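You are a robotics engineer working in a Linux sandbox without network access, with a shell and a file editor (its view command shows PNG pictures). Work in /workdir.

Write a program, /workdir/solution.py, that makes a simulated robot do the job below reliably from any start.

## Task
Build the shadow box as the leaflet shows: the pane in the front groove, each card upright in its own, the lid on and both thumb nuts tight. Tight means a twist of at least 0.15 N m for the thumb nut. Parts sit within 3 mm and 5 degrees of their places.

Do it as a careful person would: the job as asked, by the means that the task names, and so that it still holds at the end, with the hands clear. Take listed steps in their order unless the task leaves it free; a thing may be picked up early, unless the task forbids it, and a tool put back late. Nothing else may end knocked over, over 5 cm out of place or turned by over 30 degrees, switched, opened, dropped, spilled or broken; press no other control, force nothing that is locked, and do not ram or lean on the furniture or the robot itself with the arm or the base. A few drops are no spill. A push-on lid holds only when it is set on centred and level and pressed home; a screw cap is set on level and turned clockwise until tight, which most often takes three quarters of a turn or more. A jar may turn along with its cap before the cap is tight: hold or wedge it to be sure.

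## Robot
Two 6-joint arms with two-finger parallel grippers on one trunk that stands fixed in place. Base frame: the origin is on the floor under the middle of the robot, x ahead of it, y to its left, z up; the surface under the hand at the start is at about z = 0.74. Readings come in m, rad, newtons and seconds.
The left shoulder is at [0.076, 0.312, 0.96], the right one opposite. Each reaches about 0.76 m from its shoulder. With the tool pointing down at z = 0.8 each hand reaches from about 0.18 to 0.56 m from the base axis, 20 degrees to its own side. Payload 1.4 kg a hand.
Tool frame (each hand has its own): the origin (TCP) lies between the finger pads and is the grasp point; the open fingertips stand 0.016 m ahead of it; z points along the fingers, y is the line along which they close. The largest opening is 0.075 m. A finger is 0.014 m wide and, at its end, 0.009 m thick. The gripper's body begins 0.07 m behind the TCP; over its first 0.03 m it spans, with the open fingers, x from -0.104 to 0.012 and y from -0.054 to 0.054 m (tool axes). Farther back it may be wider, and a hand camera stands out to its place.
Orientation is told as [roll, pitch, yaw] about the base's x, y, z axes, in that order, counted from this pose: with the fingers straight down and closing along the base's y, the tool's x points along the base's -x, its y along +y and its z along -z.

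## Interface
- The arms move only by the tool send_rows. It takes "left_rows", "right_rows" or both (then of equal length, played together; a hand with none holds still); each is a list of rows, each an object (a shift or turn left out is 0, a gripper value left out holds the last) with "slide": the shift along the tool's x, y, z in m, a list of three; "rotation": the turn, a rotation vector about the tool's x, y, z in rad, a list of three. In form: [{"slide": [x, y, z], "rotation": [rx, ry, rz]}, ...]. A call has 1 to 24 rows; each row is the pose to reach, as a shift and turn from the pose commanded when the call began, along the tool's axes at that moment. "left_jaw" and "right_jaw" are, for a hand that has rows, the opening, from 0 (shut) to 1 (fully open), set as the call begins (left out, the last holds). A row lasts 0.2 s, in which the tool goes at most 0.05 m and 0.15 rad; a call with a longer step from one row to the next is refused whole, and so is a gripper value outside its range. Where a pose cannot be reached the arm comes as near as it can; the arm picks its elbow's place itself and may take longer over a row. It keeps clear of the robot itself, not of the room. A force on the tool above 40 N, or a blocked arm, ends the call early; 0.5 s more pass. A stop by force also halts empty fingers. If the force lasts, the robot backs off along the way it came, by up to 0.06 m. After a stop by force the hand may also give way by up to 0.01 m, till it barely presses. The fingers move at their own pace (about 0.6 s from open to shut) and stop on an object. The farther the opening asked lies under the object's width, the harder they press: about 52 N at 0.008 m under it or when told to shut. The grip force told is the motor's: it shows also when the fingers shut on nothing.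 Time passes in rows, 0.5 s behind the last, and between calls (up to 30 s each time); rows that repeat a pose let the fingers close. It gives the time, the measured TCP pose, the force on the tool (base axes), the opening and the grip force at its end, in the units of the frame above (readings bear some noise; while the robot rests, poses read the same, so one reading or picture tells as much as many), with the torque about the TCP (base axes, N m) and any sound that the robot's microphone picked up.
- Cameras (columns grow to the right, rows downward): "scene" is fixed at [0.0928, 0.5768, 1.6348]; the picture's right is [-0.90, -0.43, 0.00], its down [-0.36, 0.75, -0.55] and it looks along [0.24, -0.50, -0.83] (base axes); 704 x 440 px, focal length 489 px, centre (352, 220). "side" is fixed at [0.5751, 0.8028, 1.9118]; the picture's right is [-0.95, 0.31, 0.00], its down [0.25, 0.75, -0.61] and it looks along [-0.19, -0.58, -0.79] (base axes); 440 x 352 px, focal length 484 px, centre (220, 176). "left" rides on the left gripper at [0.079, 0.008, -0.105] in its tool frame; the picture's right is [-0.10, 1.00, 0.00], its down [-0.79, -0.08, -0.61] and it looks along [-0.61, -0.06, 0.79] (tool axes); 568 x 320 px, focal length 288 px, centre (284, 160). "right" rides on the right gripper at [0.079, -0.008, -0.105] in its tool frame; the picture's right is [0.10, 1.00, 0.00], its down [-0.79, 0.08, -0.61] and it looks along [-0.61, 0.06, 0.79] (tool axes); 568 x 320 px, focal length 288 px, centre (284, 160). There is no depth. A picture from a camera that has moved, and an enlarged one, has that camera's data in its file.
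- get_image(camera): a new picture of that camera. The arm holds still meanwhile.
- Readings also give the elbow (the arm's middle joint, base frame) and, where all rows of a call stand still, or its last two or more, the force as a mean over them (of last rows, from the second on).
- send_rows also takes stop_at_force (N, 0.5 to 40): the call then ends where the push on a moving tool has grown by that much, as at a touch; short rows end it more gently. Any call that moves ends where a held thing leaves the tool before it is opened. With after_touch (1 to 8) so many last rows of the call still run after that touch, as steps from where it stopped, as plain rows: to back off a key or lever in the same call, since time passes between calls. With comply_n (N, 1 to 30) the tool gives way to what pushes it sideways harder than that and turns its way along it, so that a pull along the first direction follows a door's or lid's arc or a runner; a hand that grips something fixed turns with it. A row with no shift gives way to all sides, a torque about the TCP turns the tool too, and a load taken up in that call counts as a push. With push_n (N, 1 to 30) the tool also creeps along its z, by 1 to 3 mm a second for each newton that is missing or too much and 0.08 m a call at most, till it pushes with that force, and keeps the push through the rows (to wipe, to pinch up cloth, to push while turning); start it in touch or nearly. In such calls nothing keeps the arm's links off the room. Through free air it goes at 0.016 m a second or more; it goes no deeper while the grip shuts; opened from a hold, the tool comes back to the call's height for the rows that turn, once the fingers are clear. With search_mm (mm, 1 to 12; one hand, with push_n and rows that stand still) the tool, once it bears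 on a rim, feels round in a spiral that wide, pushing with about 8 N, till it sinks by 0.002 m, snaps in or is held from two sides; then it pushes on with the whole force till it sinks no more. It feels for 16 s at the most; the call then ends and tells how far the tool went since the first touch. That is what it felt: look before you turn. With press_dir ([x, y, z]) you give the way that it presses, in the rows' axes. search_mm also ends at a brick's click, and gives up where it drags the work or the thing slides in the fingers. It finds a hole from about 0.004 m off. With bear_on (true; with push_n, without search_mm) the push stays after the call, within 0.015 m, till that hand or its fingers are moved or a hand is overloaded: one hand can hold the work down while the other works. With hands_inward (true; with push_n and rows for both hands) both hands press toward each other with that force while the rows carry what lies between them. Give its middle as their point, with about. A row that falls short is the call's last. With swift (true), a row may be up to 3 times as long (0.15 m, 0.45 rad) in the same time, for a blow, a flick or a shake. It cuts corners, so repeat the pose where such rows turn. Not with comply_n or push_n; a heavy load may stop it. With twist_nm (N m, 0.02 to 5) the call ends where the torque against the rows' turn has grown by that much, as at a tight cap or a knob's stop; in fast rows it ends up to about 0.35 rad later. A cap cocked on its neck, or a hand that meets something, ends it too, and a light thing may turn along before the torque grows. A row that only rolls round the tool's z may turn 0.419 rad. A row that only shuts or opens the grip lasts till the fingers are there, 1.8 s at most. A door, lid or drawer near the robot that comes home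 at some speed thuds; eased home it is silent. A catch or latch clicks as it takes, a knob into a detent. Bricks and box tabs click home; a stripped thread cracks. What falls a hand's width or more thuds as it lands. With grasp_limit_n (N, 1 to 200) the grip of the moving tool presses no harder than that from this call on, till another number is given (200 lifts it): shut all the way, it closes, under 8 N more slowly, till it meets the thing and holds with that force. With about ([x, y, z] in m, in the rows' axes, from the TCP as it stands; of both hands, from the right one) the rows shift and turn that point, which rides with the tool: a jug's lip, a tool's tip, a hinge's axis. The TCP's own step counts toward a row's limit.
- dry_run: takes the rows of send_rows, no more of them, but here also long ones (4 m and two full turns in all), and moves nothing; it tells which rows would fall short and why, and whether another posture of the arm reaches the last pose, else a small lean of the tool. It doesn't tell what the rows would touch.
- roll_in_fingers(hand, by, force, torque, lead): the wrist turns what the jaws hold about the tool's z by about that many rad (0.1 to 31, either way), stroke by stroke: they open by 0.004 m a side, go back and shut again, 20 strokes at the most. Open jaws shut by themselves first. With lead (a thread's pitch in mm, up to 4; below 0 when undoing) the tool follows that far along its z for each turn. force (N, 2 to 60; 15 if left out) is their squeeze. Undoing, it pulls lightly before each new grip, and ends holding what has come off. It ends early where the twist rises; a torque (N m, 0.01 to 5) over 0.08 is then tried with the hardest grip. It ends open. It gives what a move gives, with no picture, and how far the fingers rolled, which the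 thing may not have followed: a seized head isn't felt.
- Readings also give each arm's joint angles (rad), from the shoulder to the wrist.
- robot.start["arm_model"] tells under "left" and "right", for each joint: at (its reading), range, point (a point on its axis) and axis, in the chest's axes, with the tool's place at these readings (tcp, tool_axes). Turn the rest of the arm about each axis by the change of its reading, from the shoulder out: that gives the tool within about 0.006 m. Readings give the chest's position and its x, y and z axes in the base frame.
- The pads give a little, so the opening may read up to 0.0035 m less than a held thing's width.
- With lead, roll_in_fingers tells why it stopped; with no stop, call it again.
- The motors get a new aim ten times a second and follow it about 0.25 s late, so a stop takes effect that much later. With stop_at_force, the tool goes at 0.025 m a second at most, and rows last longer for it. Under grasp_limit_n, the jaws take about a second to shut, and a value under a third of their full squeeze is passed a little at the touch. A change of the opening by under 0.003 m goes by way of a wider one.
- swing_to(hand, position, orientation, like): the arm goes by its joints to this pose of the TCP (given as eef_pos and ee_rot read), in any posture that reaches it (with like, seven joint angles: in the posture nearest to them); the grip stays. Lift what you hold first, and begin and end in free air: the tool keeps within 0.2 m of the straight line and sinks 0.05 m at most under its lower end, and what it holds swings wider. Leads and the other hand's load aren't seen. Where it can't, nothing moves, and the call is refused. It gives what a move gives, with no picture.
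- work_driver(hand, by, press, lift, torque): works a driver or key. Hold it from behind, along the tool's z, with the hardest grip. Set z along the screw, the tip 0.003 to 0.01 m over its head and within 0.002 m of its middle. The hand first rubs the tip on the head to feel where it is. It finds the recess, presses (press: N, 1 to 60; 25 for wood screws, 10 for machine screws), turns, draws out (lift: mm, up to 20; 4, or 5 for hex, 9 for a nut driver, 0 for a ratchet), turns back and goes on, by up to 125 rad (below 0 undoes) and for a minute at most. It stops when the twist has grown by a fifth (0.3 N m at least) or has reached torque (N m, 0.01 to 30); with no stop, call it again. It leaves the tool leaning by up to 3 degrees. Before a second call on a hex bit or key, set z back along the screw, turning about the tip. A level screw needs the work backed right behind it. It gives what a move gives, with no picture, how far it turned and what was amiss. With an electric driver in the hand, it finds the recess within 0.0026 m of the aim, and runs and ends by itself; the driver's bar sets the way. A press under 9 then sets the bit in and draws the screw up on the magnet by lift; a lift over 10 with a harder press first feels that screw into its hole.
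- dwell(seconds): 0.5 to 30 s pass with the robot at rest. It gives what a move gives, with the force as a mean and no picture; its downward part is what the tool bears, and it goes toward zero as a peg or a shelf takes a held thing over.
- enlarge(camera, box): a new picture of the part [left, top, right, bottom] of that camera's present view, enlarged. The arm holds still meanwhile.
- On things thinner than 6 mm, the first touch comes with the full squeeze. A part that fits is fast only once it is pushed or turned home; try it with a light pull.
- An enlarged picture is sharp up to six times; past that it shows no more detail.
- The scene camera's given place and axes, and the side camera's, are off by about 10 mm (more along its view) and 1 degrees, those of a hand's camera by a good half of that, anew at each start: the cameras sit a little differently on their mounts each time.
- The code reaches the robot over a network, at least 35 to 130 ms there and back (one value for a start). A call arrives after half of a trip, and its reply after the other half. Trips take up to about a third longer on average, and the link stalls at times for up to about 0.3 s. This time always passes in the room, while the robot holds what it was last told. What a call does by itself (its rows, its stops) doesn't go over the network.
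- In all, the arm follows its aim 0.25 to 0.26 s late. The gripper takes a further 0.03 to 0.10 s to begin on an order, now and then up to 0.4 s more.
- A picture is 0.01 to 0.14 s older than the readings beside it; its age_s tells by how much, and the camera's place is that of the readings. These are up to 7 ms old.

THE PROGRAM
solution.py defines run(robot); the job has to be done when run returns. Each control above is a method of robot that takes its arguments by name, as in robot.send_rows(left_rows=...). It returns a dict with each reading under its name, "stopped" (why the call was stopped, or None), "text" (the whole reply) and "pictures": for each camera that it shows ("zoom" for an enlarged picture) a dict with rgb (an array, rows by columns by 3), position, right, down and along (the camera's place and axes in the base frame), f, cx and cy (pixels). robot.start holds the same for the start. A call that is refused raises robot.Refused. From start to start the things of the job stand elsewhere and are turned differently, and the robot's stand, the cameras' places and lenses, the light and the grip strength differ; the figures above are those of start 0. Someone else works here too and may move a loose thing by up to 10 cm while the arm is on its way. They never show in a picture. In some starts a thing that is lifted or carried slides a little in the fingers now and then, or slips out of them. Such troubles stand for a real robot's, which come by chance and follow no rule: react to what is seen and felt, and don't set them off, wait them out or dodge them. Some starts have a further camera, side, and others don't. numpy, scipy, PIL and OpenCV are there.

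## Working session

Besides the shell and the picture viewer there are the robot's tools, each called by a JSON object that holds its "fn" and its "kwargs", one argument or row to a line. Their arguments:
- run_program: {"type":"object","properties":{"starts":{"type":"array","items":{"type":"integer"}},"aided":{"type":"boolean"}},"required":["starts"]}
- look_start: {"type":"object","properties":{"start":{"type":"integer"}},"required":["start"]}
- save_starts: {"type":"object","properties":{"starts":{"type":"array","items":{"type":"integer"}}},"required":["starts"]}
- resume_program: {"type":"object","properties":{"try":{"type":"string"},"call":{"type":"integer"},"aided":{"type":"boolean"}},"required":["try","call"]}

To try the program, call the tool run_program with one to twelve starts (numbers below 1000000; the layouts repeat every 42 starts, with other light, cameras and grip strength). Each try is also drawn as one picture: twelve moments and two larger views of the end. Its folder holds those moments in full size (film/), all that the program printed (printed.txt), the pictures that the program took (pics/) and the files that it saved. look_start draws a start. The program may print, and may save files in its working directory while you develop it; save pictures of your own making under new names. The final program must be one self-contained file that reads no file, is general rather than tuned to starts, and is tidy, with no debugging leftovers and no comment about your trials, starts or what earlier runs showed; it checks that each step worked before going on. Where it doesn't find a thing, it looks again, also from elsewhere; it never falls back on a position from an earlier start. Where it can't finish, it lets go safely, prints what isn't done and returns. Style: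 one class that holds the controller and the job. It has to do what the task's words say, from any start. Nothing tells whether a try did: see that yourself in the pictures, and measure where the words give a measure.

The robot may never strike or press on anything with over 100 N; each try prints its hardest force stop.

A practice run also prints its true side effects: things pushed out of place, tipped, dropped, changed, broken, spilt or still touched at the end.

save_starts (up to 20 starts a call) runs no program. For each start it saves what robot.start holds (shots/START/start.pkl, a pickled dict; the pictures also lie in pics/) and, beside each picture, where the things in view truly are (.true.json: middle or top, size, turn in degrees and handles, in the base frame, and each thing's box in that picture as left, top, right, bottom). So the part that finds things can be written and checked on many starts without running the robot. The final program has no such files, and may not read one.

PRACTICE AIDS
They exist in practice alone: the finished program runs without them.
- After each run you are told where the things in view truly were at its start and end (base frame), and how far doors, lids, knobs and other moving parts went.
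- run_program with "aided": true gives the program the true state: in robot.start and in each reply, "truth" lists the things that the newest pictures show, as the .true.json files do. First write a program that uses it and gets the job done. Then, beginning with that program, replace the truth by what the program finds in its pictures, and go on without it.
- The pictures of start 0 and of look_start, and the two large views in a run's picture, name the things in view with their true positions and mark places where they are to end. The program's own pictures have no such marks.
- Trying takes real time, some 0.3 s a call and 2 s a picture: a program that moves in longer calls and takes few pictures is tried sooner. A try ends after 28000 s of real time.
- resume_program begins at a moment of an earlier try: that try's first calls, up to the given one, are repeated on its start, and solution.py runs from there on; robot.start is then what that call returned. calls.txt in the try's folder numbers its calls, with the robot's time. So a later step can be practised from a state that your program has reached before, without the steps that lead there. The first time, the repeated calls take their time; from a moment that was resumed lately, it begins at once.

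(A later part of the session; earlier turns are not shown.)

View /workdir/tmp/leaf.png

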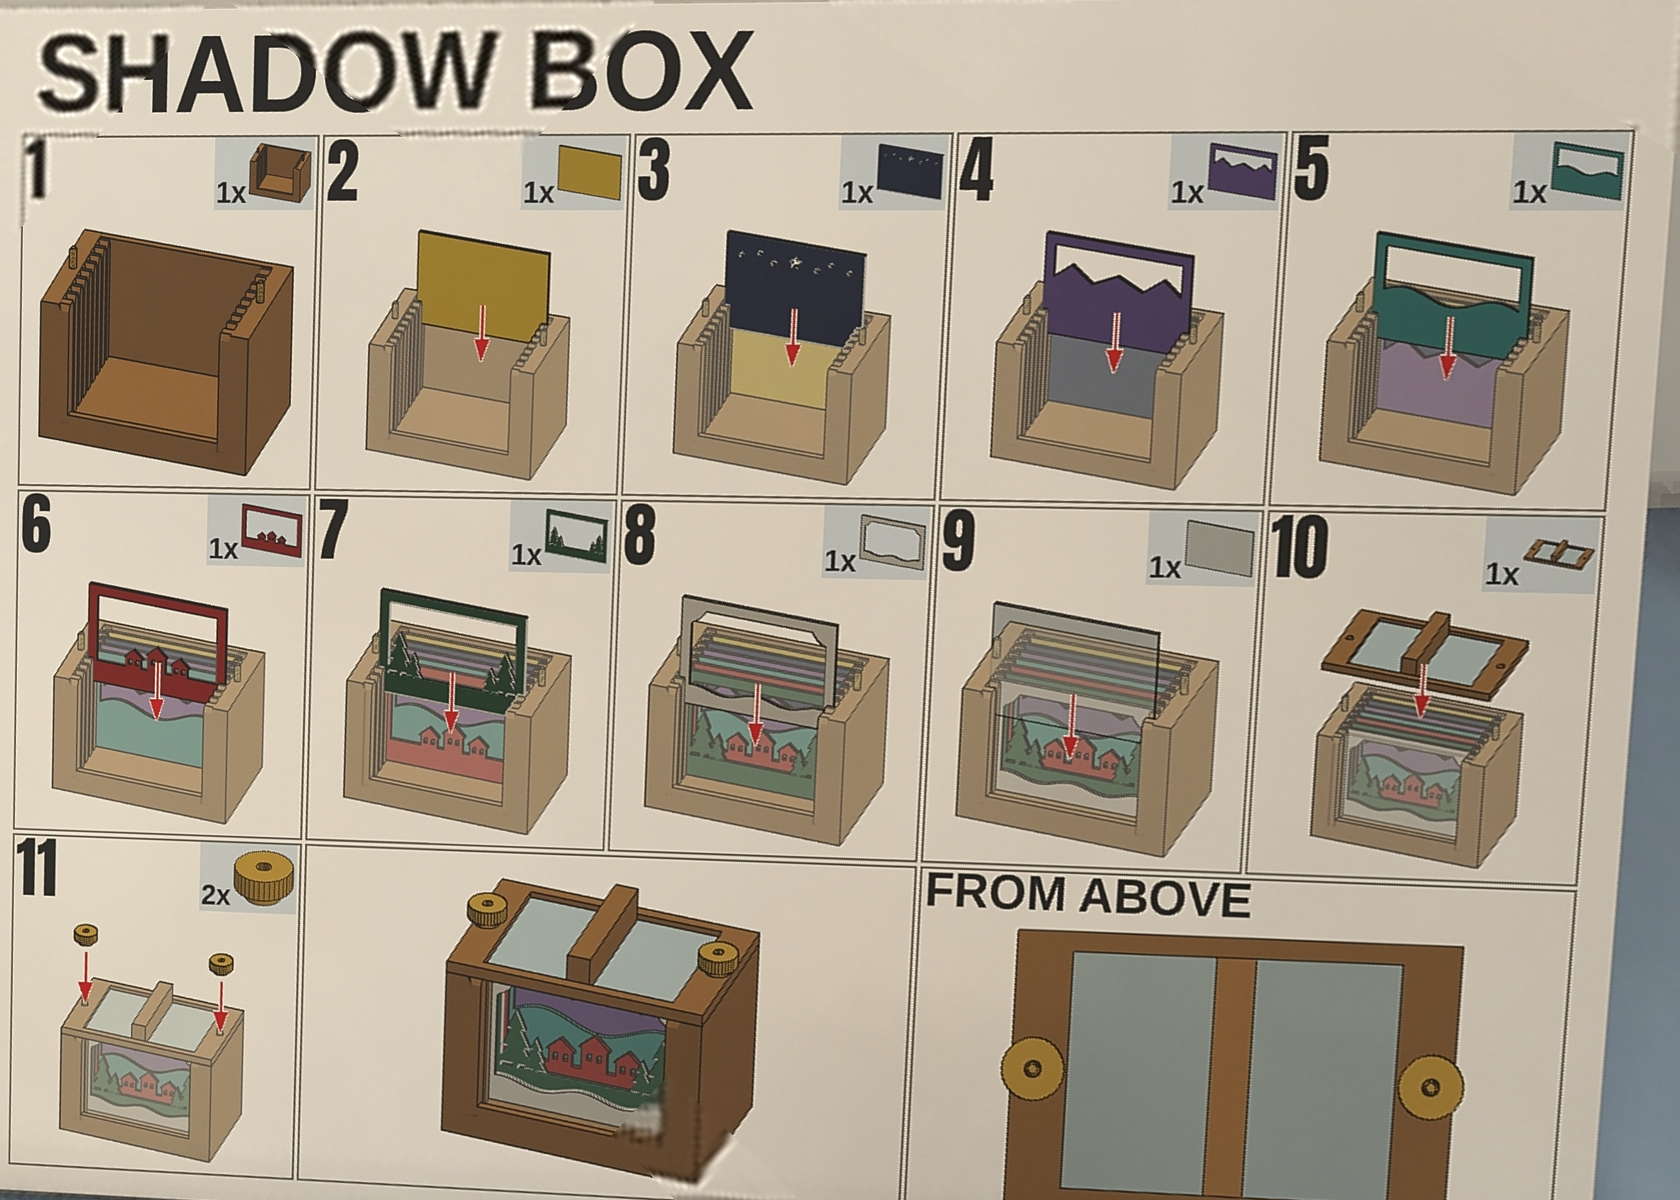

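View /workdir/start0/pics/000_scene.png

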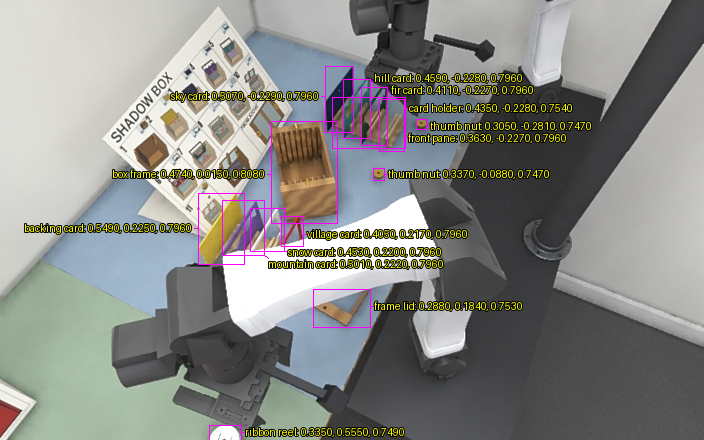

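```bash
cd /workdir && ls keep; awk '$1>=487 && $1<=560' runs/049_start423/log.txt | cut -c1-190
```

```text
026_start126
026_start130
026_start132
026_start138
026_start140
026_start169
026_start171
026_start173
026_start175
026_start176
026_start177
026_start184
487   888s   find box [486] share 0.73 n 552 [-1.2 -3.1 -0.1][-0.7 -0.1 0.2] 0.5s
487   888s   find box [487] share 0.58 n 162 [0.1 -2.1 1.6][-0.5 -0.1 -0.1] 0.4s
487   888s   find first nut [487, 486] share 0.68 n 128 [-0.2 -0.1 0.1][-1.0 0.4 0.0] 0.1s
487   888s   find first nut [487, 486] share 0.68 n 128 [-0.2 -0.1 0.1][-1.0 0.4 0.0] 0.1s
487   888s   INSPECT first nut [0.2 0.1 0.1] true [-0.4 -0.4 0.0] yaw -135.0 tilt 0 box [0.371, -0.085] 1.0
487   888s ==  before second nut real 1553s cpu 219s
487   888s GRASP second nut right [-0 0 20] tilt -0
488   893s     travel r [0.349 -0.290 0.815] left [0.6 1.6 -1.5] room 0.81 free 47 w 43.8
489   893s   find second nut [489] share 0.51 n 46 [-0.6 1.2 -0.0][0.0 -0.0 1.0] 0.1s
490   895s     slide r [-0.1 2.7 -32.5] left [-1.4 0.3 0.4][-0.1 -0.2 -0.5] F [0.0 -0.7 0.6] w 43.8
491   897s     slide r [1.4 0.3 -24.4] left [-0.3 -0.4 0.6][-0.1 -0.2 -0.4] F [0.0 -0.3 0.4] w 43.8
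492   898s   grasped True w 24.4
493   901s     slide r [0.0 0.0 130.0] left [1.8 0.0 -2.8][0.0 0.1 0.1] F [0.6 -0.1 -1.0] w 24.4
494   904s     travel r [0.452 -0.082 0.926] left [-0.4 -0.7 -0.0] room 0.08 free 29 w 24.4
495   910s     travel l [0.217 0.098 1.039] left [1.5 2.5 1.3] room 0.61 free 100 w 74.9
498   910s   find box [497] share 0.72 n 535 [-1.4 -0.7 -2.5][-0.2 0.1 0.0] 0.6s
498   910s   find box [498] share 0.51 n 317 [-1.9 1.5 -1.6][1.5 0.6 -0.0] 0.6s
498   910s   find right [498, 497] share 0.66 n 87 [0.1 0.5 1.2][-0.1 -0.4 -0.0] 0.1s
498   910s   ALIGN True [3.4 -0.9 39.3][-0.6 0.8 -0.3] mid believed [3.5 -0.8 39.3] true [1.6 -0.3 38.0] tilt 1
499   914s     slide r [-0.4 -3.1 -26.4] left [0.2 -0.1 -0.1][0.2 -0.4 -0.1] F [1.3 1.1 0.0] w 24.4
500   915s     slide r [0.1 -0.2 0.1] left [0.2 -0.1 -0.1][0.2 -0.4 -0.1] F [1.3 2.0 0.2] w 24.4
501   916s     slide r [0.1 -0.2 0.1] left [-1.4 -0.5 -1.2][0.0 -0.2 0.1] F [-0.9 -1.4 -1.6] w 24.4
502   916s     slide r [0.3 1.4 1.2] left [0.1 0.2 -0.1][-0.1 0.2 -0.0] F [-3.9 -3.0 -0.5] w 24.4
504   916s   find box [503] share 0.71 n 525 [0.6 -2.6 -0.4][-1.7 -0.6 0.0] 0.5s
504   916s   find box [504] share 0.49 n 267 [-0.1 0.1 -0.4][-0.1 0.0 -0.2] 0.4s
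504   916s   find right [504, 503] share 0.69 n 95 [-0.0 0.1 0.1][-0.1 -0.3 -0.0] 0.1s
504   916s   ALIGN True [0.2 -0.1 13.3][0.0 -0.5 0.2] mid believed [0.2 -0.1 13.3] true [-1.4 0.3 13.0] tilt 0
505   919s     slide r [-0.3 0.2 -10.3] left [-0.3 0.1 6.0][-0.3 0.3 0.3] F [2.1 2.0 9.8] w 24.4
507   919s   find box [506] share 0.72 n 511 [0.7 -2.6 -0.2][-1.6 -0.6 0.3] 0.5s
507   919s   find box [507] share 0.49 n 270 [0.2 0.4 -1.0][0.0 0.1 0.1] 0.5s
507   919s   find right [507, 506] share 0.67 n 94 [-0.4 -0.0 0.5][-0.0 -0.3 -0.0] 0.1s
507   919s   ALIGN True [-0.1 0.3 9.6][-0.3 -0.8 0.3] mid believed [-0.2 0.3 9.6] true [-1.4 0.3 9.0] tilt 0
508   938s   ! send_rows | the right tool went since the first touch: [-0.0003, -0.0012, 0.0]
509   939s   ! swing_to | 
510   940s     slide r [0.0 0.0 20.3] left [0.5 1.8 0.5][-0.2 0.0 0.1] F [-3.2 -2.0 -1.6] w 24.4
511   940s   find box [511] share 0.73 n 530 [0.8 -3.4 0.4][-1.7 -0.6 0.2] 0.5s
512   941s     travel r [0.453 -0.083 0.925] left [-0.3 -1.0 1.1] room 0.08 free 27 w 24.4
513   946s     travel l [0.392 0.098 0.970] left [-0.3 -1.4 -1.4] room 0.43 free 33 w 74.9
516   947s   find box [515] share 0.71 n 438 [2.5 2.0 1.0][-0.1 -0.0 -0.4] 0.6s
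516   947s   find box [516] share 0.51 n 328 [-0.9 3.7 1.7][1.7 0.2 -0.1] 0.5s
516   947s   find right [516, 515] share 0.77 n 122 [0.7 -0.1 -1.0][0.1 0.4 -0.0] 0.1s
516   947s   ALIGN True [1.1 -0.6 35.8][0.2 1.6 0.6] mid believed [1.3 -0.6 35.8] true [-0.4 0.1 35.0] tilt 2
517   951s     slide r [-0.5 -1.2 -22.8] left [0.4 -2.4 -0.8][0.0 -0.5 0.1] F [3.3 2.3 0.9] w 24.4
518   952s     slide r [2.5 0.0 0.7] left [0.0 -0.4 0.2][-0.2 -0.2 -0.1] F [-4.2 -2.2 -1.8] w 24.4
520   952s   find box [519] share 0.70 n 421 [2.9 -2.0 -0.1][-1.7 -0.2 -0.4] 0.6s
520   952s   find box [520] share 0.49 n 267 [0.9 -1.1 -1.1][0.1 0.1 -0.3] 0.5s
520   952s   find right [520, 519] share 0.70 n 111 [-0.5 -0.0 0.6][-0.0 -0.3 -0.0] 0.1s
520   952s   ALIGN True [2.3 1.2 13.8][-0.2 -0.0 0.2] mid believed [2.3 1.2 13.8] true [1.0 1.8 13.0] tilt 0
521   954s     slide r [1.6 -2.0 -0.9] left [0.7 0.1 2.0][-0.4 0.2 0.1] F [-2.8 -0.6 -0.8] w 24.4
522   955s     slide r [0.0 -0.7 -2.0] left [0.6 -0.2 -0.0][-0.0 0.0 0.0] F [-2.1 -1.2 -1.0] w 24.4
524   955s   find box [523] share 0.70 n 423 [1.6 -0.9 0.3][-1.8 -0.2 -0.1] 0.5s
524   955s   find box [524] share 0.51 n 283 [-0.2 0.4 0.2][-0.1 0.0 -0.0] 0.7s
524   955s   find right [524, 523] share 0.74 n 117 [0.0 -0.0 -0.0][-0.0 0.3 -0.0] 0.1s
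524   955s   ALIGN True [-0.2 0.2 12.9][-0.0 0.2 0.1] mid believed [-0.2 0.2 12.9] true [-2.4 0.4 12.0] tilt 0
525   958s   ! send_rows | stopped in row 2 (right hand): the force on the tool changed by as much as was asked; the commanded pose now lies on the row's line, as far along as the tool got
525   958s     slide r [0.0 0.4 -9.9] left [-0.8 -0.5 6.9][-0.4 -0.2 0.1] F [-0.2 0.0 0.5] w 24.4
527   958s   find box [526] share 0.70 n 409 [2.6 -1.0 0.5][-1.7 -0.3 0.1] 0.6s
527   958s   find box [527] share 0.48 n 262 [0.1 -0.1 0.5][0.0 0.0 0.1] 0.5s
527   958s   find right [527, 526] share 0.72 n 113 [-0.0 -0.0 0.1][0.0 -0.3 -0.0] 0.1s
527   958s   ALIGN True [-0.9 0.5 9.4][-0.5 -0.0 0.0] mid believed [-0.9 0.5 9.4] true [-2.2 1.4 9.0] tilt 0
528   978s   ! send_rows | the right tool went since the first touch: [-0.0003, -0.0011, -0.0001]
529   978s   ! swing_to | 
530   980s     slide r [0.0 0.0 21.7] left [-0.2 0.6 -1.8][0.1 -0.1 0.1] F [-3.6 -2.9 -2.2] w 24.3
531   980s   find box [531] share 0.66 n 405 [2.9 -0.7 -0.3][-1.8 -0.2 -0.0] 0.6s
532   981s     travel r [0.455 -0.080 0.918] left [-0.3 -0.1 -0.5] room 0.08 free 19 w 24.3
533   985s     travel l [0.375 0.167 1.063] left [-1.4 0.5 0.9] room 0.57 free 100 w 74.9
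536   986s   find box [535] share 0.65 n 412 [-0.8 0.1 -0.1][0.1 0.2 0.1] 0.5s
536   986s   find box [536] share 0.54 n 331 [-4.0 0.6 -0.2][1.6 0.2 0.1] 0.5s
536   986s   find right [536, 535] share 0.72 n 121 [0.2 0.0 -0.4][-0.0 0.3 0.0] 0.1s
536   986s   ALIGN True [3.0 -4.3 31.0][0.1 1.5 -0.2] mid believed [3.2 -4.3 31.0] true [1.8 -4.4 30.0] tilt 1
537   989s     slide r [-3.8 -3.8 -18.1] left [-0.9 -1.5 -0.4][0.3 -0.3 -0.5] F [4.3 3.0 -0.4] w 24.3
538   990s     slide r [1.4 1.2 0.4] left [-1.4 -0.4 0.4][0.1 -0.2 -0.5] F [-1.6 -0.6 -0.9] w 24.3
539   991s     slide r [0.1 1.5 -0.4] left [-1.1 0.4 -0.0][-0.0 -0.2 -0.5] F [-1.7 -1.1 -1.3] w 24.3
540   992s     slide r [-0.6 1.0 0.0] left [0.1 -0.0 0.2][0.0 -0.0 0.1] F [2.4 1.9 0.3] w 24.3
542   992s   find box [541] share 0.66 n 408 [2.7 -0.7 -0.1][-1.5 -0.0 -0.2] 0.5s
542   992s   find box [542] share 0.50 n 277 [-0.1 0.3 -0.3][0.0 0.4 -0.0] 0.6s
542   992s   find right [542, 541] share 0.70 n 118 [-1.2 0.1 1.7][-0.1 -0.7 -0.0] 0.1s
542   992s   ALIGN True [1.3 1.1 12.4][-0.1 -0.7 0.2] mid believed [1.2 1.1 12.4] true [-1.2 1.2 11.0] tilt 1
543   994s     slide r [1.3 -0.8 0.5] left [0.7 -0.5 0.4][-0.2 0.6 0.2] F [-2.4 -1.8 -1.0] w 24.3
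544   995s     slide r [0.7 -0.6 -0.4] left [0.9 0.8 0.6][-0.4 0.5 0.2] F [-0.7 0.8 -0.6] w 24.3
545   996s     slide r [-0.6 -1.0 -0.6] left [0.9 0.6 0.6][-0.1 0.4 0.2] F [-3.3 -1.3 -0.4] w 24.3
546   997s     slide r [-0.5 -1.0 -0.6] left [0.9 0.6 0.6][-0.1 0.4 0.2] F [-3.4 -1.6 -0.6] w 24.3
547   998s     slide r [-0.5 -1.0 -0.6] left [0.3 -0.1 -0.8][0.2 -0.2 0.3] F [-2.3 -2.3 -1.2] w 24.3
549   998s   find box [548] share 0.66 n 406 [2.4 -1.0 -0.2][-1.4 -0.4 -0.3] 0.6s
549   998s   find box [549] share 0.50 n 282 [-1.1 0.0 -0.4][-0.0 0.1 0.0] 0.5s
549   998s   find right [549, 548] share 0.67 n 113 [-0.1 -0.0 -0.0][-0.1 0.7 -0.0] 0.1s
549   998s   ALIGN True [-0.3 -0.7 12.9][0.3 0.8 0.3] mid believed [-0.2 -0.7 12.9] true [-2.5 -0.5 12.0] tilt 1
550  1001s   ! send_rows | stopped in row 3 (right hand): the force on the tool changed by as much as was asked; the commanded pose now lies on the row's line, as far along as the tool got
550  1001s     slide r [-1.0 0.1 -9.9] left [-2.0 1.0 6.9][-0.1 -0.9 0.2] F [-3.8 -1.0 -0.5] w 24.3
552  1001s   find box [551] share 0.66 n 398 [3.2 -1.2 -0.0][-1.6 -0.4 -0.2] 0.5s
552  1001s   find box [552] share 0.49 n 278 [-0.3 -0.6 -0.5][-0.1 0.3 -0.0] 0.5s
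552  1001s   find right [552, 551] share 0.63 n 107 [-0.7 0.1 0.7][-0.0 -0.1 -0.0] 0.1s
552  1001s   ALIGN True [-1.0 -0.6 10.1][-0.4 0.4 0.2] mid believed [-1.0 -0.6 10.1] true [-2.5 -0.5 9.0] tilt 0
553  1020s   ! send_rows | the right tool went since the first touch: [0.0009, -0.0027, -0.0014]
554  1021s   ! swing_to | 
555  1022s     slide r [0.0 0.0 22.4] left [-0.3 1.3 0.7][-0.2 -0.2 -0.0] F [-3.9 -2.7 -2.0] w 22.9
556  1022s   find box [556] share 0.65 n 411 [3.2 -1.2 0.7][-1.9 -0.7 -0.4] 0.5s
557  1024s     travel r [0.454 -0.081 0.919] left [0.3 -1.8 0.2] room 0.08 free 21 w 22.9
558  1029s     travel l [0.271 -0.010 0.934] left [0.5 0.2 -0.1] room 0.86 free 37 w 74.9
```

```bash
cd /workdir; wc -l src/*.py; cat src/d_parts.py src/d_zgrips.py
```

```text
  100 src/a_head.py
   52 src/b_arm.py
  101 src/c_shapes.py
  123 src/d_parts.py
   49 src/d_zgrips.py
  222 src/e_vision.py
   77 src/f_space.py
  239 src/g_motion.py
  279 src/h_sight.py
  141 src/i_plan.py
  477 src/j_job.py
 1860 total


# ---------------------------------------------------------------- the parts and the hand

# A colour: hue and its leeway (degrees), least and most saturation, least and most brightness.
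WOOD = (-54, 14, 0.21, 1.1, 0, 300)
PALE_WOOD = (-58, 17, 0.13, 0.65, 35, 300)
BRASS = (-77, 11, 0.45, 1.3, 12, 300)
BLACK = (0, 200, -1, 0.2, -20, 120)
WHITE = (0, 200, -1, 0.1, 120, 300)
MAT = (136, 16, 0.11, 0.25, 60, 300)

# From the back groove to the front one: colour (none: clear), and the height of the part below its window.
SHEETS = {
    'backing': ((-82, 11, 0.45, 1.4, 25, 300), 100),
    'sky': ((119, 15, 0.27, 1.0, -20, 150), 100),
    'mountain': ((67, 22, 0.22, 1.0, 10, 300), 60),
    'hill': ((179, 15, 0.25, 1.2, 10, 300), 44),
    'village': ((-4, 18, 0.4, 2.5, 0, 300), 22),
    'fir': ((-154, 16, 0.14, 1.2, -20, 200), 18),
    'snow': ((0, 200, -1, 0.09, 100, 300), 16),
    'pane': (None, 100),
}
BOX_TOP, BOX_FLOOR, STUD_X, STUD_TOP = 119.0, 18.0, 80.0, 136.0
LID_THICK, LID_TOP, NUT_HIGH, SHEET_HIGH, HOLDER_BASE = 8.0, 26.0, 14.0, 100.0, 6.0
GROOVES = 42.0 - 12.0 * np.arange(8)
SLOTS = np.array([-72.0, -24.0, 24.0, 72.0])
IN_SLOTS = shift(0, SLOTS * MM, HOLDER_BASE * MM)
SHEET_RESTS = shift(z=np.array([0, 21, 21]) * MM) @ turn(x=np.array([0, 32, -32]) * DEG)
HOLDERS = {'village holder': ('village', 'snow', 'mountain', 'backing'), 'pane holder': ('pane', 'fir', 'hill', 'sky')}
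NUTS = ('first nut', 'second nut')
STEPS = (*SHEETS, 'lid', *NUTS)
TURNS = {'lid': 180, **dict.fromkeys(NUTS, 1)}


def box_shape():
    half = [np.vstack([block((71, 89), (-56, 56), (BOX_FLOOR, BOX_TOP - 5)), block((73.5, 89), (-56, 56), (BOX_TOP,))])]
    for near, far in zip(np.r_[GROOVES + 2, -56], np.r_[50.3, GROOVES - 2]):
        half.append(np.vstack([block((64.7, 71), (near, far), (BOX_FLOOR, BOX_TOP - 5)),
                               block((64.7, 73.5), (near + 2.55, far - 2.55), (BOX_TOP,))]))
    return make_shape(mirrored(half) + [block((-89, 89), (-56, 56), (2, BOX_FLOOR)),
                                        block((-73.5, 73.5), (50.3, 56), (BOX_FLOOR, BOX_TOP)),
                                        block((-64.7, 64.7), (-56, -50.2), (BOX_FLOOR, 24.4))], WOOD)


def studs_shape():
    stud = np.vstack([ring(3, BOX_TOP, STUD_X, 12), ring(3, STUD_TOP - 1, STUD_X, 12), ring(2, STUD_TOP, STUD_X, 12)])
    return make_shape(mirrored([stud]), BRASS, spacing=3.0)


def lid_shape():
    bars = mirrored([block((66, 89), (-56, 56), (0, LID_THICK))])
    bars += [block((-66, 66), (48.2 * side, 56 * side), (0, LID_THICK)) for side in (-1, 1)]
    around = np.vstack([grid((-100, 100), (-30, 0, 30), (0,)), grid((-60, -20, 20, 60), (-68, 68), (0,)),
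                        grid((-50, -35, 35, 50), (-30, -10, 10, 30), (3,))])
    return make_shape(bars + [block((-8, 8), (-47.5, 47.5), (5.5, LID_TOP))], WOOD,
                      hole_rim(STUD_X, LID_THICK, 4) + hole_rim(-STUD_X, LID_THICK, 4), around,
                      glass=[block((-66, 66), (-48.2, 48.2), (2, 5))])


def holder_shape():
    rails = [block((-45, 45), (y + 2 * side, y + 8 * side), (HOLDER_BASE, 28)) for y in SLOTS for side in (-1, 1)]
    return make_shape([block((-45, 45), (-90, 90), (0, HOLDER_BASE))] + rails, PALE_WOOD)


def nut_shape():
    solids = [np.vstack([ring(12.7, 5), ring(12.7, NUT_HIGH)]), np.vstack([ring(8, 0, sides=12), ring(8, 5, sides=12)])]
    return make_shape(solids, BRASS, hole_rim(0, NUT_HIGH, 3.2), ring(26, 7, sides=40), spacing=2.0)


def sheet_shape(colour, foot):
    thick = (-1.5, 1.5)
    if foot == SHEET_HIGH:
        return make_shape([block((-70, 70), thick, (0, SHEET_HIGH))], colour, spacing=3.0)
    bars = mirrored([block((60, 70), thick, (0, SHEET_HIGH))])
    return make_shape(bars + [block((-60, 60), thick, z) for z in ((0, foot), (90, SHEET_HIGH))], colour, spacing=3.0)


def leaflet_shape():
    """The foot of the leaflet, which stands out against the mat."""
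    mat = np.vstack([grid(np.linspace(-195, 195, 14), (-8, -16), (0,)), grid((-222, 222), (0, 8, 16), (0,))])
    return make_shape([np.vstack([block((-210, 210), (0, 3), (0,)), block((-210, 210), (25.5, 28.5), (70,))])],
                      WHITE, outside=mat, spacing=10.0)


def finger_shape(side):
    cuts = [block(x, (0, side * thick), (z,)) for z, x, thick in (
        (15, (-5.9, 6.2), 2.6), (-14.1, (-27.1, 8.3), 6.2), (-30, (-36.6, 9), 12), (-50, (-50.6, 9.9), 19.4),
        (-57, (-69, 10.3), 21.5), (-70, (-100, 11), 21.5))]
    return make_shape([np.vstack(pair) for pair in zip(cuts, cuts[1:])], BLACK, spacing=2.0)


SHAPES = {name: sheet_shape(*look) for name, look in SHEETS.items()}
SHAPES.update(box=box_shape(), studs=studs_shape(), lid=lid_shape(), holder=holder_shape(), nut=nut_shape(),
              leaflet=leaflet_shape())
SEATED = {name: sheet_shape(colour, SHEET_HIGH) for name, (colour, _) in SHEETS.items()}
FINGERS = {side: finger_shape(side) for side in (-1, 1)}
# Blocks round the rest of the arm, each with the link that carries it (forearm, wrist, tool).
ARM = [(link, make_shape([block(*sides)], BLACK, spacing=100.0)) for link, sides in (
    (0, ((-90, 20), (-42, 42), (-52, 250))), (1, ((-100, 45), (-42, 42), (-45, 110))),
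    (2, ((-104, 12), (-58, 58), (-100, -67))), (2, ((-82, -6), (-38, 38), (-166, -100))),
    (2, ((0, 105), (-22, 22), (-136, -92))))]
TRUNK = make_shape([block((-200, 147), (-430, 430), (790, 865))], BLACK, spacing=1000.0)
# What a finger touches is a stack of blocks: where each begins along the tool, its width and its thickness.
FINGER_STEPS = ((16, 7, 9.5), (3.5, 31, 11), (-14, 55, 20), (-34, 80, 26), (-48.5, 97, 28))


def fingers(opening):
    return [(shape, shift(y=side * opening / 2)) for side, shape in FINGERS.items()]


def finger_balls(opening, spacing=0.07):
    """Balls of no size on the steps of both fingers."""
    def span(low, high):
        return np.linspace(low * MM, high * MM, 2 + int((high - low) * MM / spacing))

    points = np.vstack([grid(span(-wide, 7), span(0, thick), (z * MM,), (0,)) for z, wide, thick in FINGER_STEPS])
    return np.vstack([(points + [0, opening / 2, 0, 0]) * [1, side, 1, 1] for side in FINGERS])


def arm_parts(hand, joints, opening):
    links = link_poses(hand, joints)
    return [(shape, links[link]) for link, shape in ARM] + [(shape, links[2] @ at) for shape, at in fingers(opening)]


# ---------------------------------------------------------------- grips and seats

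WIDEST, FINGERTIP = 75 * MM, 16 * MM


def pinches(walls, top, depth, spots, tilts):
    """Tool poses that pinch the top of walls which run along their x, each with how awkward it is."""
    wall, spot, flip, tilt = grid(range(len(walls)), np.array(spots) * MM, (0, np.pi), np.array(tilts) * DEG).T
    tips = walls[wall.astype(int)] @ shift(spot, 0, (top - depth) * MM) @ turn(z=flip) @ DOWN @ turn(y=tilt)
    return tips @ shift(z=-FINGERTIP), 20 * spot ** 2 + 0.09 * (tilt / abs(tilt).max()) ** 2


def clear_of(shape, grips, opening):
    """Those of the grips whose open fingers do not meet the shape."""
    free = depth_in(shape, apply(grips[0], finger_balls(opening * MM, 5 * MM)[:, :3])).max(1) < -3 * MM
    return grips[0][free], grips[1][free]


def make_kind(grips, widths, opening, seats=None, moves=None):
    """How a kind of thing is gripped, what the jaws then read, its seats in the box and its moves there."""
    return SimpleNamespace(grips=grips[0], awkward=grips[1], widths=np.array(widths) * MM, opening=opening * MM,
                           seats=seats, moves=moves)


SHEET_DEPTH, SHEET_DROP, SHEET_HOVER = 14.0, 17.0, 122.0
THREAD_START, PITCH, NUT_JAWS = 6.0, 1 * MM, 40 * MM
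TILTS, NUT_TILTS = (-42, -30, -20, -10, 0, 12), (0, 10, 17, 23, -13)
BOX_BOUNDS = SHAPES['box'].low, SHAPES['box'].high + [0, 0, (STUD_TOP - BOX_TOP) * MM]
BOX_WALLS = np.array([shift(y=53 * MM), *(FACINGS @ shift(77 * MM) @ turn(z=np.pi / 2))])
ROLLS = turn(z=np.arange(0, 360, 20) * DEG)
ON_NUT = shift(z=6.5 * MM + FINGERTIP) @ DOWN
ON_STUDS = shift(np.array([[-STUD_X], [STUD_X]]) * MM, 0, (BOX_TOP + LID_THICK) * MM)
SHEET_GRIPS = pinches(SAME[None], SHEET_HIGH, SHEET_DEPTH, (-50, -25, 0, 25, 50), TILTS)
HOLDER_GRIPS = pinches(IN_SLOTS[:3], SHEET_HIGH, 20, (-30, 0, 30), TILTS)
BOX_GRIPS = clear_of(SHAPES['box'], pinches(BOX_WALLS, BOX_TOP, 25, (-35, 0, 35), TILTS), 50)
LID_GRIPS = pinches(turn(z=np.pi / 2)[None], LID_TOP, 16, (0,), TILTS)
NUT_GRIPS = pinches(ROLLS[:len(ROLLS) // 2], NUT_HIGH, 10.5, (0,), NUT_TILTS)
SHEET_MOVES = shift(z=np.array([SHEET_DROP, SHEET_HOVER]) * MM)
NUT_MOVES = np.array([turn(z=-0.6), turn(z=0.6), shift(z=0.03)])
KINDS = {
    **{name: make_kind(SHEET_GRIPS, (0.9, 4.5), 28, shift(0, groove * MM, BOX_FLOOR * MM) @ FACINGS, SHEET_MOVES)
       for name, groove in zip(SHEETS, GROOVES)},
    **dict.fromkeys(NUTS, make_kind(NUT_GRIPS, (21, 28), 44, (ON_STUDS @ ROLLS).reshape(-1, 4, 4), NUT_MOVES)),
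    **dict.fromkeys(HOLDERS, make_kind(HOLDER_GRIPS, (0.9, 4.5), 28)),
    'box': make_kind(BOX_GRIPS, (3, 27), 50),
    'lid': make_kind(LID_GRIPS, (12, 18), 44, shift(z=BOX_TOP * MM) @ FACINGS, shift(z=np.array([0, 0.035]))),
}
```

```bash
cd /workdir; cat src/i_plan.py
```

```text
    # ------------------------------------------------------------ planning

    def ease(self, hand, poses, moves, grips):
        """For each pose of a thing and each grip, the least room that the arm has and leaves in these moves."""
        tools = [(poses @ move)[..., None, :, :] @ grips for move in moves]
        wrist = tools[-1][..., :2, :] @ inverse(WRIST_TO_TCP)[:, 3]
        apart = np.linalg.norm(wrist - shoulder(OTHER[hand])[:2, 3], axis=-1)
        rooms = [self.reach(hand, tool)[1] for tool in tools]
        return np.min([*rooms, np.clip(2.5 * (apart - 0.27), 0.04, AMPLE)], axis=0)

    def pick_merits(self, hand, name):
        """How well each grip suits for taking the thing when its turn has come, the box aside."""
        kind, pose = KINDS[name], self.pose(name)
        tools, trunk = pose @ kind.grips, self.room[1:2]
        joints = joints_for(hand, tools)[0]
        balls, as_read = (arm_balls(hand, angles, kind.opening) for angles in (joints, joints - self.offsets[hand]))
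        things = blocks_of(self.placed(['leaflet', *self.family('box'), *STEPS[:STEPS.index(name) + 1]]))
        merits = np.min([self.ease(hand, pose, LIFT, kind.grips), 20 * clearance(balls, things),
                         10 * clearance(balls, self.fixtures()[2:]) - 0.04, 8 * clearance(as_read, trunk) + 0.05,
                         12 * clearance(as_read[:, -len(finger_balls(0)):], trunk) - 0.1], axis=0)
        eyes = (shift(z=HOVER) @ tools @ self.mount[hand])[:, :3, 3]
        return merits + 0.05 * in_sight(eyes, pose[None, :3, 3], blocks_of([(TRUNK, SAME)]))

    def merits(self, hand, name, boxes, picks):
        """For each pose of the box, seat and grip: how well the hand can bring the thing to that seat."""
        kind, usable = KINDS[name], np.flatnonzero(picks > min(0.02, picks.max() - 0.1))
        balls = arm_balls(hand, joints_for(hand, self.pose(name) @ kind.grips[usable])[0], kind.opening)
        balls = balls[:, (balls[..., 2] - balls[..., 3] < TABLE + STUD_TOP * MM + 0.02).any(0)]
        apart = np.array([clearance(balls, [(box, *BOX_BOUNDS)]) for box in boxes])
        taking = np.minimum(picks[usable], 20 * apart + 0.05)
        seats = boxes[:, None] @ kind.seats
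        if name in NUTS:
            by_tilt = self.ease(hand, seats, kind.moves, kind.grips[:len(NUT_TILTS)])
            placing = np.minimum(by_tilt, by_tilt[..., :1])[..., usable % len(NUT_TILTS)]
        else:
            placing = self.ease(hand, seats, kind.moves, kind.grips[usable])
        merits = np.full((len(boxes), len(kind.seats), len(picks)), -1.0, np.float32)
        merits[..., usable] = np.minimum(placing, taking[:, None]) - self.awkward[hand, name][usable]
        return merits

    def options(self, name):
        """For each hand, seat and grip: how well the thing can be brought to its place as things stand."""
        boxes = self.pose('box')[None]
        return np.array([self.merits(hand, name, boxes, self.pick_merits(hand, name))[0] for hand in SIDE])

    def prospects(self, name):
        """The options for the seats open to a thing, and those seats. A nut leaves the other a stud that suits."""
        table, seats = self.options(name), KINDS[name].seats
        if name not in NUTS:
            return table, seats
        ends = seats[:, 0, 3] > 0
        if name == NUTS[0]:
            second = self.options(NUTS[1])
            end = max((False, True), key=lambda e: min(table[:, ends == e].max(), second[:, ends != e].max() + 0.02))
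        else:
            end = self.things[NUTS[0]].offset[0, 3] < 0
        return table[:, ends == end], seats[ends == end]

    def choose(self, name):
        """The best hand and grip for a thing, and the seats open to it."""
        table, seats = self.prospects(name)
        if table.max() < -0.25:
            raise Stuck(f'the {name} or its place is out of reach')
        hand, _, grip = np.unravel_index(table.argmax(), table.shape)
        return list(SIDE)[hand], KINDS[name].grips[grip], seats

    def box_merits(self, boxes):
        """How well all that is still to be done can be done with the box at these poses."""
        tasks = {}
        for name in STEPS[len(self.done):]:
            picks = {hand: self.pick_merits(hand, name) for hand in SIDE}
            short = max(EASY + 0.05 - max(map(np.max, picks.values())), 0)
            best = np.max([self.merits(hand, name, boxes, picks[hand] + short).max(2) for hand in SIDE], axis=0)
            tasks[name] = best.reshape(len(boxes), 2, -1).max(2)
        nuts = [tasks.pop(name) for name in NUTS if name in tasks]
        merits = [task.max(1) for task in tasks.values()] + [np.minimum(nuts[0], nuts[-1][:, ::-1]).max(1)]
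        return 0.8 * np.min(merits, axis=0) + 0.2 * np.mean(merits, axis=0)

    def holder_merits(self, name, poses):
        """How well the farthest sheet can be lifted from the holder at these poses."""
        sheet = [sheet for sheet in HOLDERS[name] if self.things[sheet].on == name][-1]
        kind, places = KINDS[sheet], poses @ self.things[sheet].offset
        return np.max([self.ease(hand, places, LIFT, kind.grips) - kind.awkward for hand in SIDE], axis=(0, 2)) + 0.05

    def part_merits(self, name, poses):
        """How well the lid or a nut can be brought to its place from these poses on the table."""
        start, merits = self.pose(name), []
        for pose in poses:
            self.put(name, pose)
            merits.append(self.prospects(name)[0].max())
        self.put(name, start)
        return np.array(merits)

    def plan_shove(self, name, targets, merits_of):
        """The hand, grip and target with which moving a thing on the table gains most; None if it gains nothing."""
        kind, start, blocks = KINDS[name], level(self.pose(name)), self.obstacles(self.family(name))[1:]
        points = np.vstack([apply(offset, shape.points) for shape, offset in self.parts(name)])
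        outline = np.c_[points, np.zeros(len(points))][spread_out(points * [1, 1, 0.2], 150)]
        margin = min(12 * MM, clearance(moved_balls(start, outline), blocks) - 2 * MM)
        there = moved_balls(targets, outline)
        targets = targets[(clearance(there, blocks) > margin) & (there[..., 0].min(1) > self.table_edge - 0.01)]
        turns = abs(wrap(yaw_of(targets) - yaw_of(start)))
        effort = np.linalg.norm(targets[:, :3, 3] - start[:3, 3], axis=1) + 0.06 * turns
        gains = (merits_of(targets) - merits_of(start[None]) - 0.15 * effort) * (effort > 0.015)
        for index in np.argsort(-gains)[:(gains > 0.01).sum()]:
            way = along(start, targets[index], np.linspace(0, 1, 12))
            if clearance(moved_balls(way, outline), blocks).min() < margin:
                continue
            options = []
            for hand in self.free_hands():
                merits = np.minimum(self.ease(hand, way, LIFT[:1], kind.grips).min(0),
                                    self.ease(hand, start, LIFT, kind.grips)) - self.awkward[hand, name]
                for grip in np.argsort(-merits)[:min((merits > 0.03).sum(), 6)]:
                    joints = joints_for(hand, way @ kind.grips[grip])[0]
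                    smooth = abs(np.diff(joints, axis=0)).max() < 0.5
                    if smooth and clearance(arm_balls(hand, joints, kind.opening), blocks).min() > 0.01:
                        options.append((merits[grip], hand, grip))
            if options:
                _, hand, grip = max(options)
                return hand, kind.grips[grip], targets[index]
        return None

    def plan_box(self, name):
        if not self.done and self.box_merits(self.pose(name)[None])[0] < EASY:
            places = grid(np.arange(0.26, 0.47, 0.02), np.arange(-0.18, 0.11, 0.02), np.arange(0, 360, 15) * DEG)
            return self.plan_shove(name, standing(*places.T), self.box_merits)
        return None

    def plan_part(self, name):
        if name not in SHEETS and self.part_merits(name, [self.pose(name)])[0] < 0.02:
            targets = self.poses_near(level(self.pose(name)), 0.16, 0.04, (0,) if name in NUTS else (-0.7, 0, 0.7))
            return self.plan_shove(name, targets, lambda poses: self.part_merits(name, poses))
        return None

    def plan_holder(self, name):
        if self.family(name)[1:] and self.holder_merits(name, self.pose(name)[None])[0] < (0.03 if self.done else EASY):
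            targets = self.poses_near(self.homes[name], 0.044, 5.5 * MM, np.linspace(-25, 25, 11) * DEG)
            targets = targets[np.linalg.norm(targets[:, :3, 3] - self.homes[name][:3, 3], axis=1) < 44.5 * MM]
            return self.plan_shove(name, targets, lambda poses: self.holder_merits(name, poses))
        return None
```

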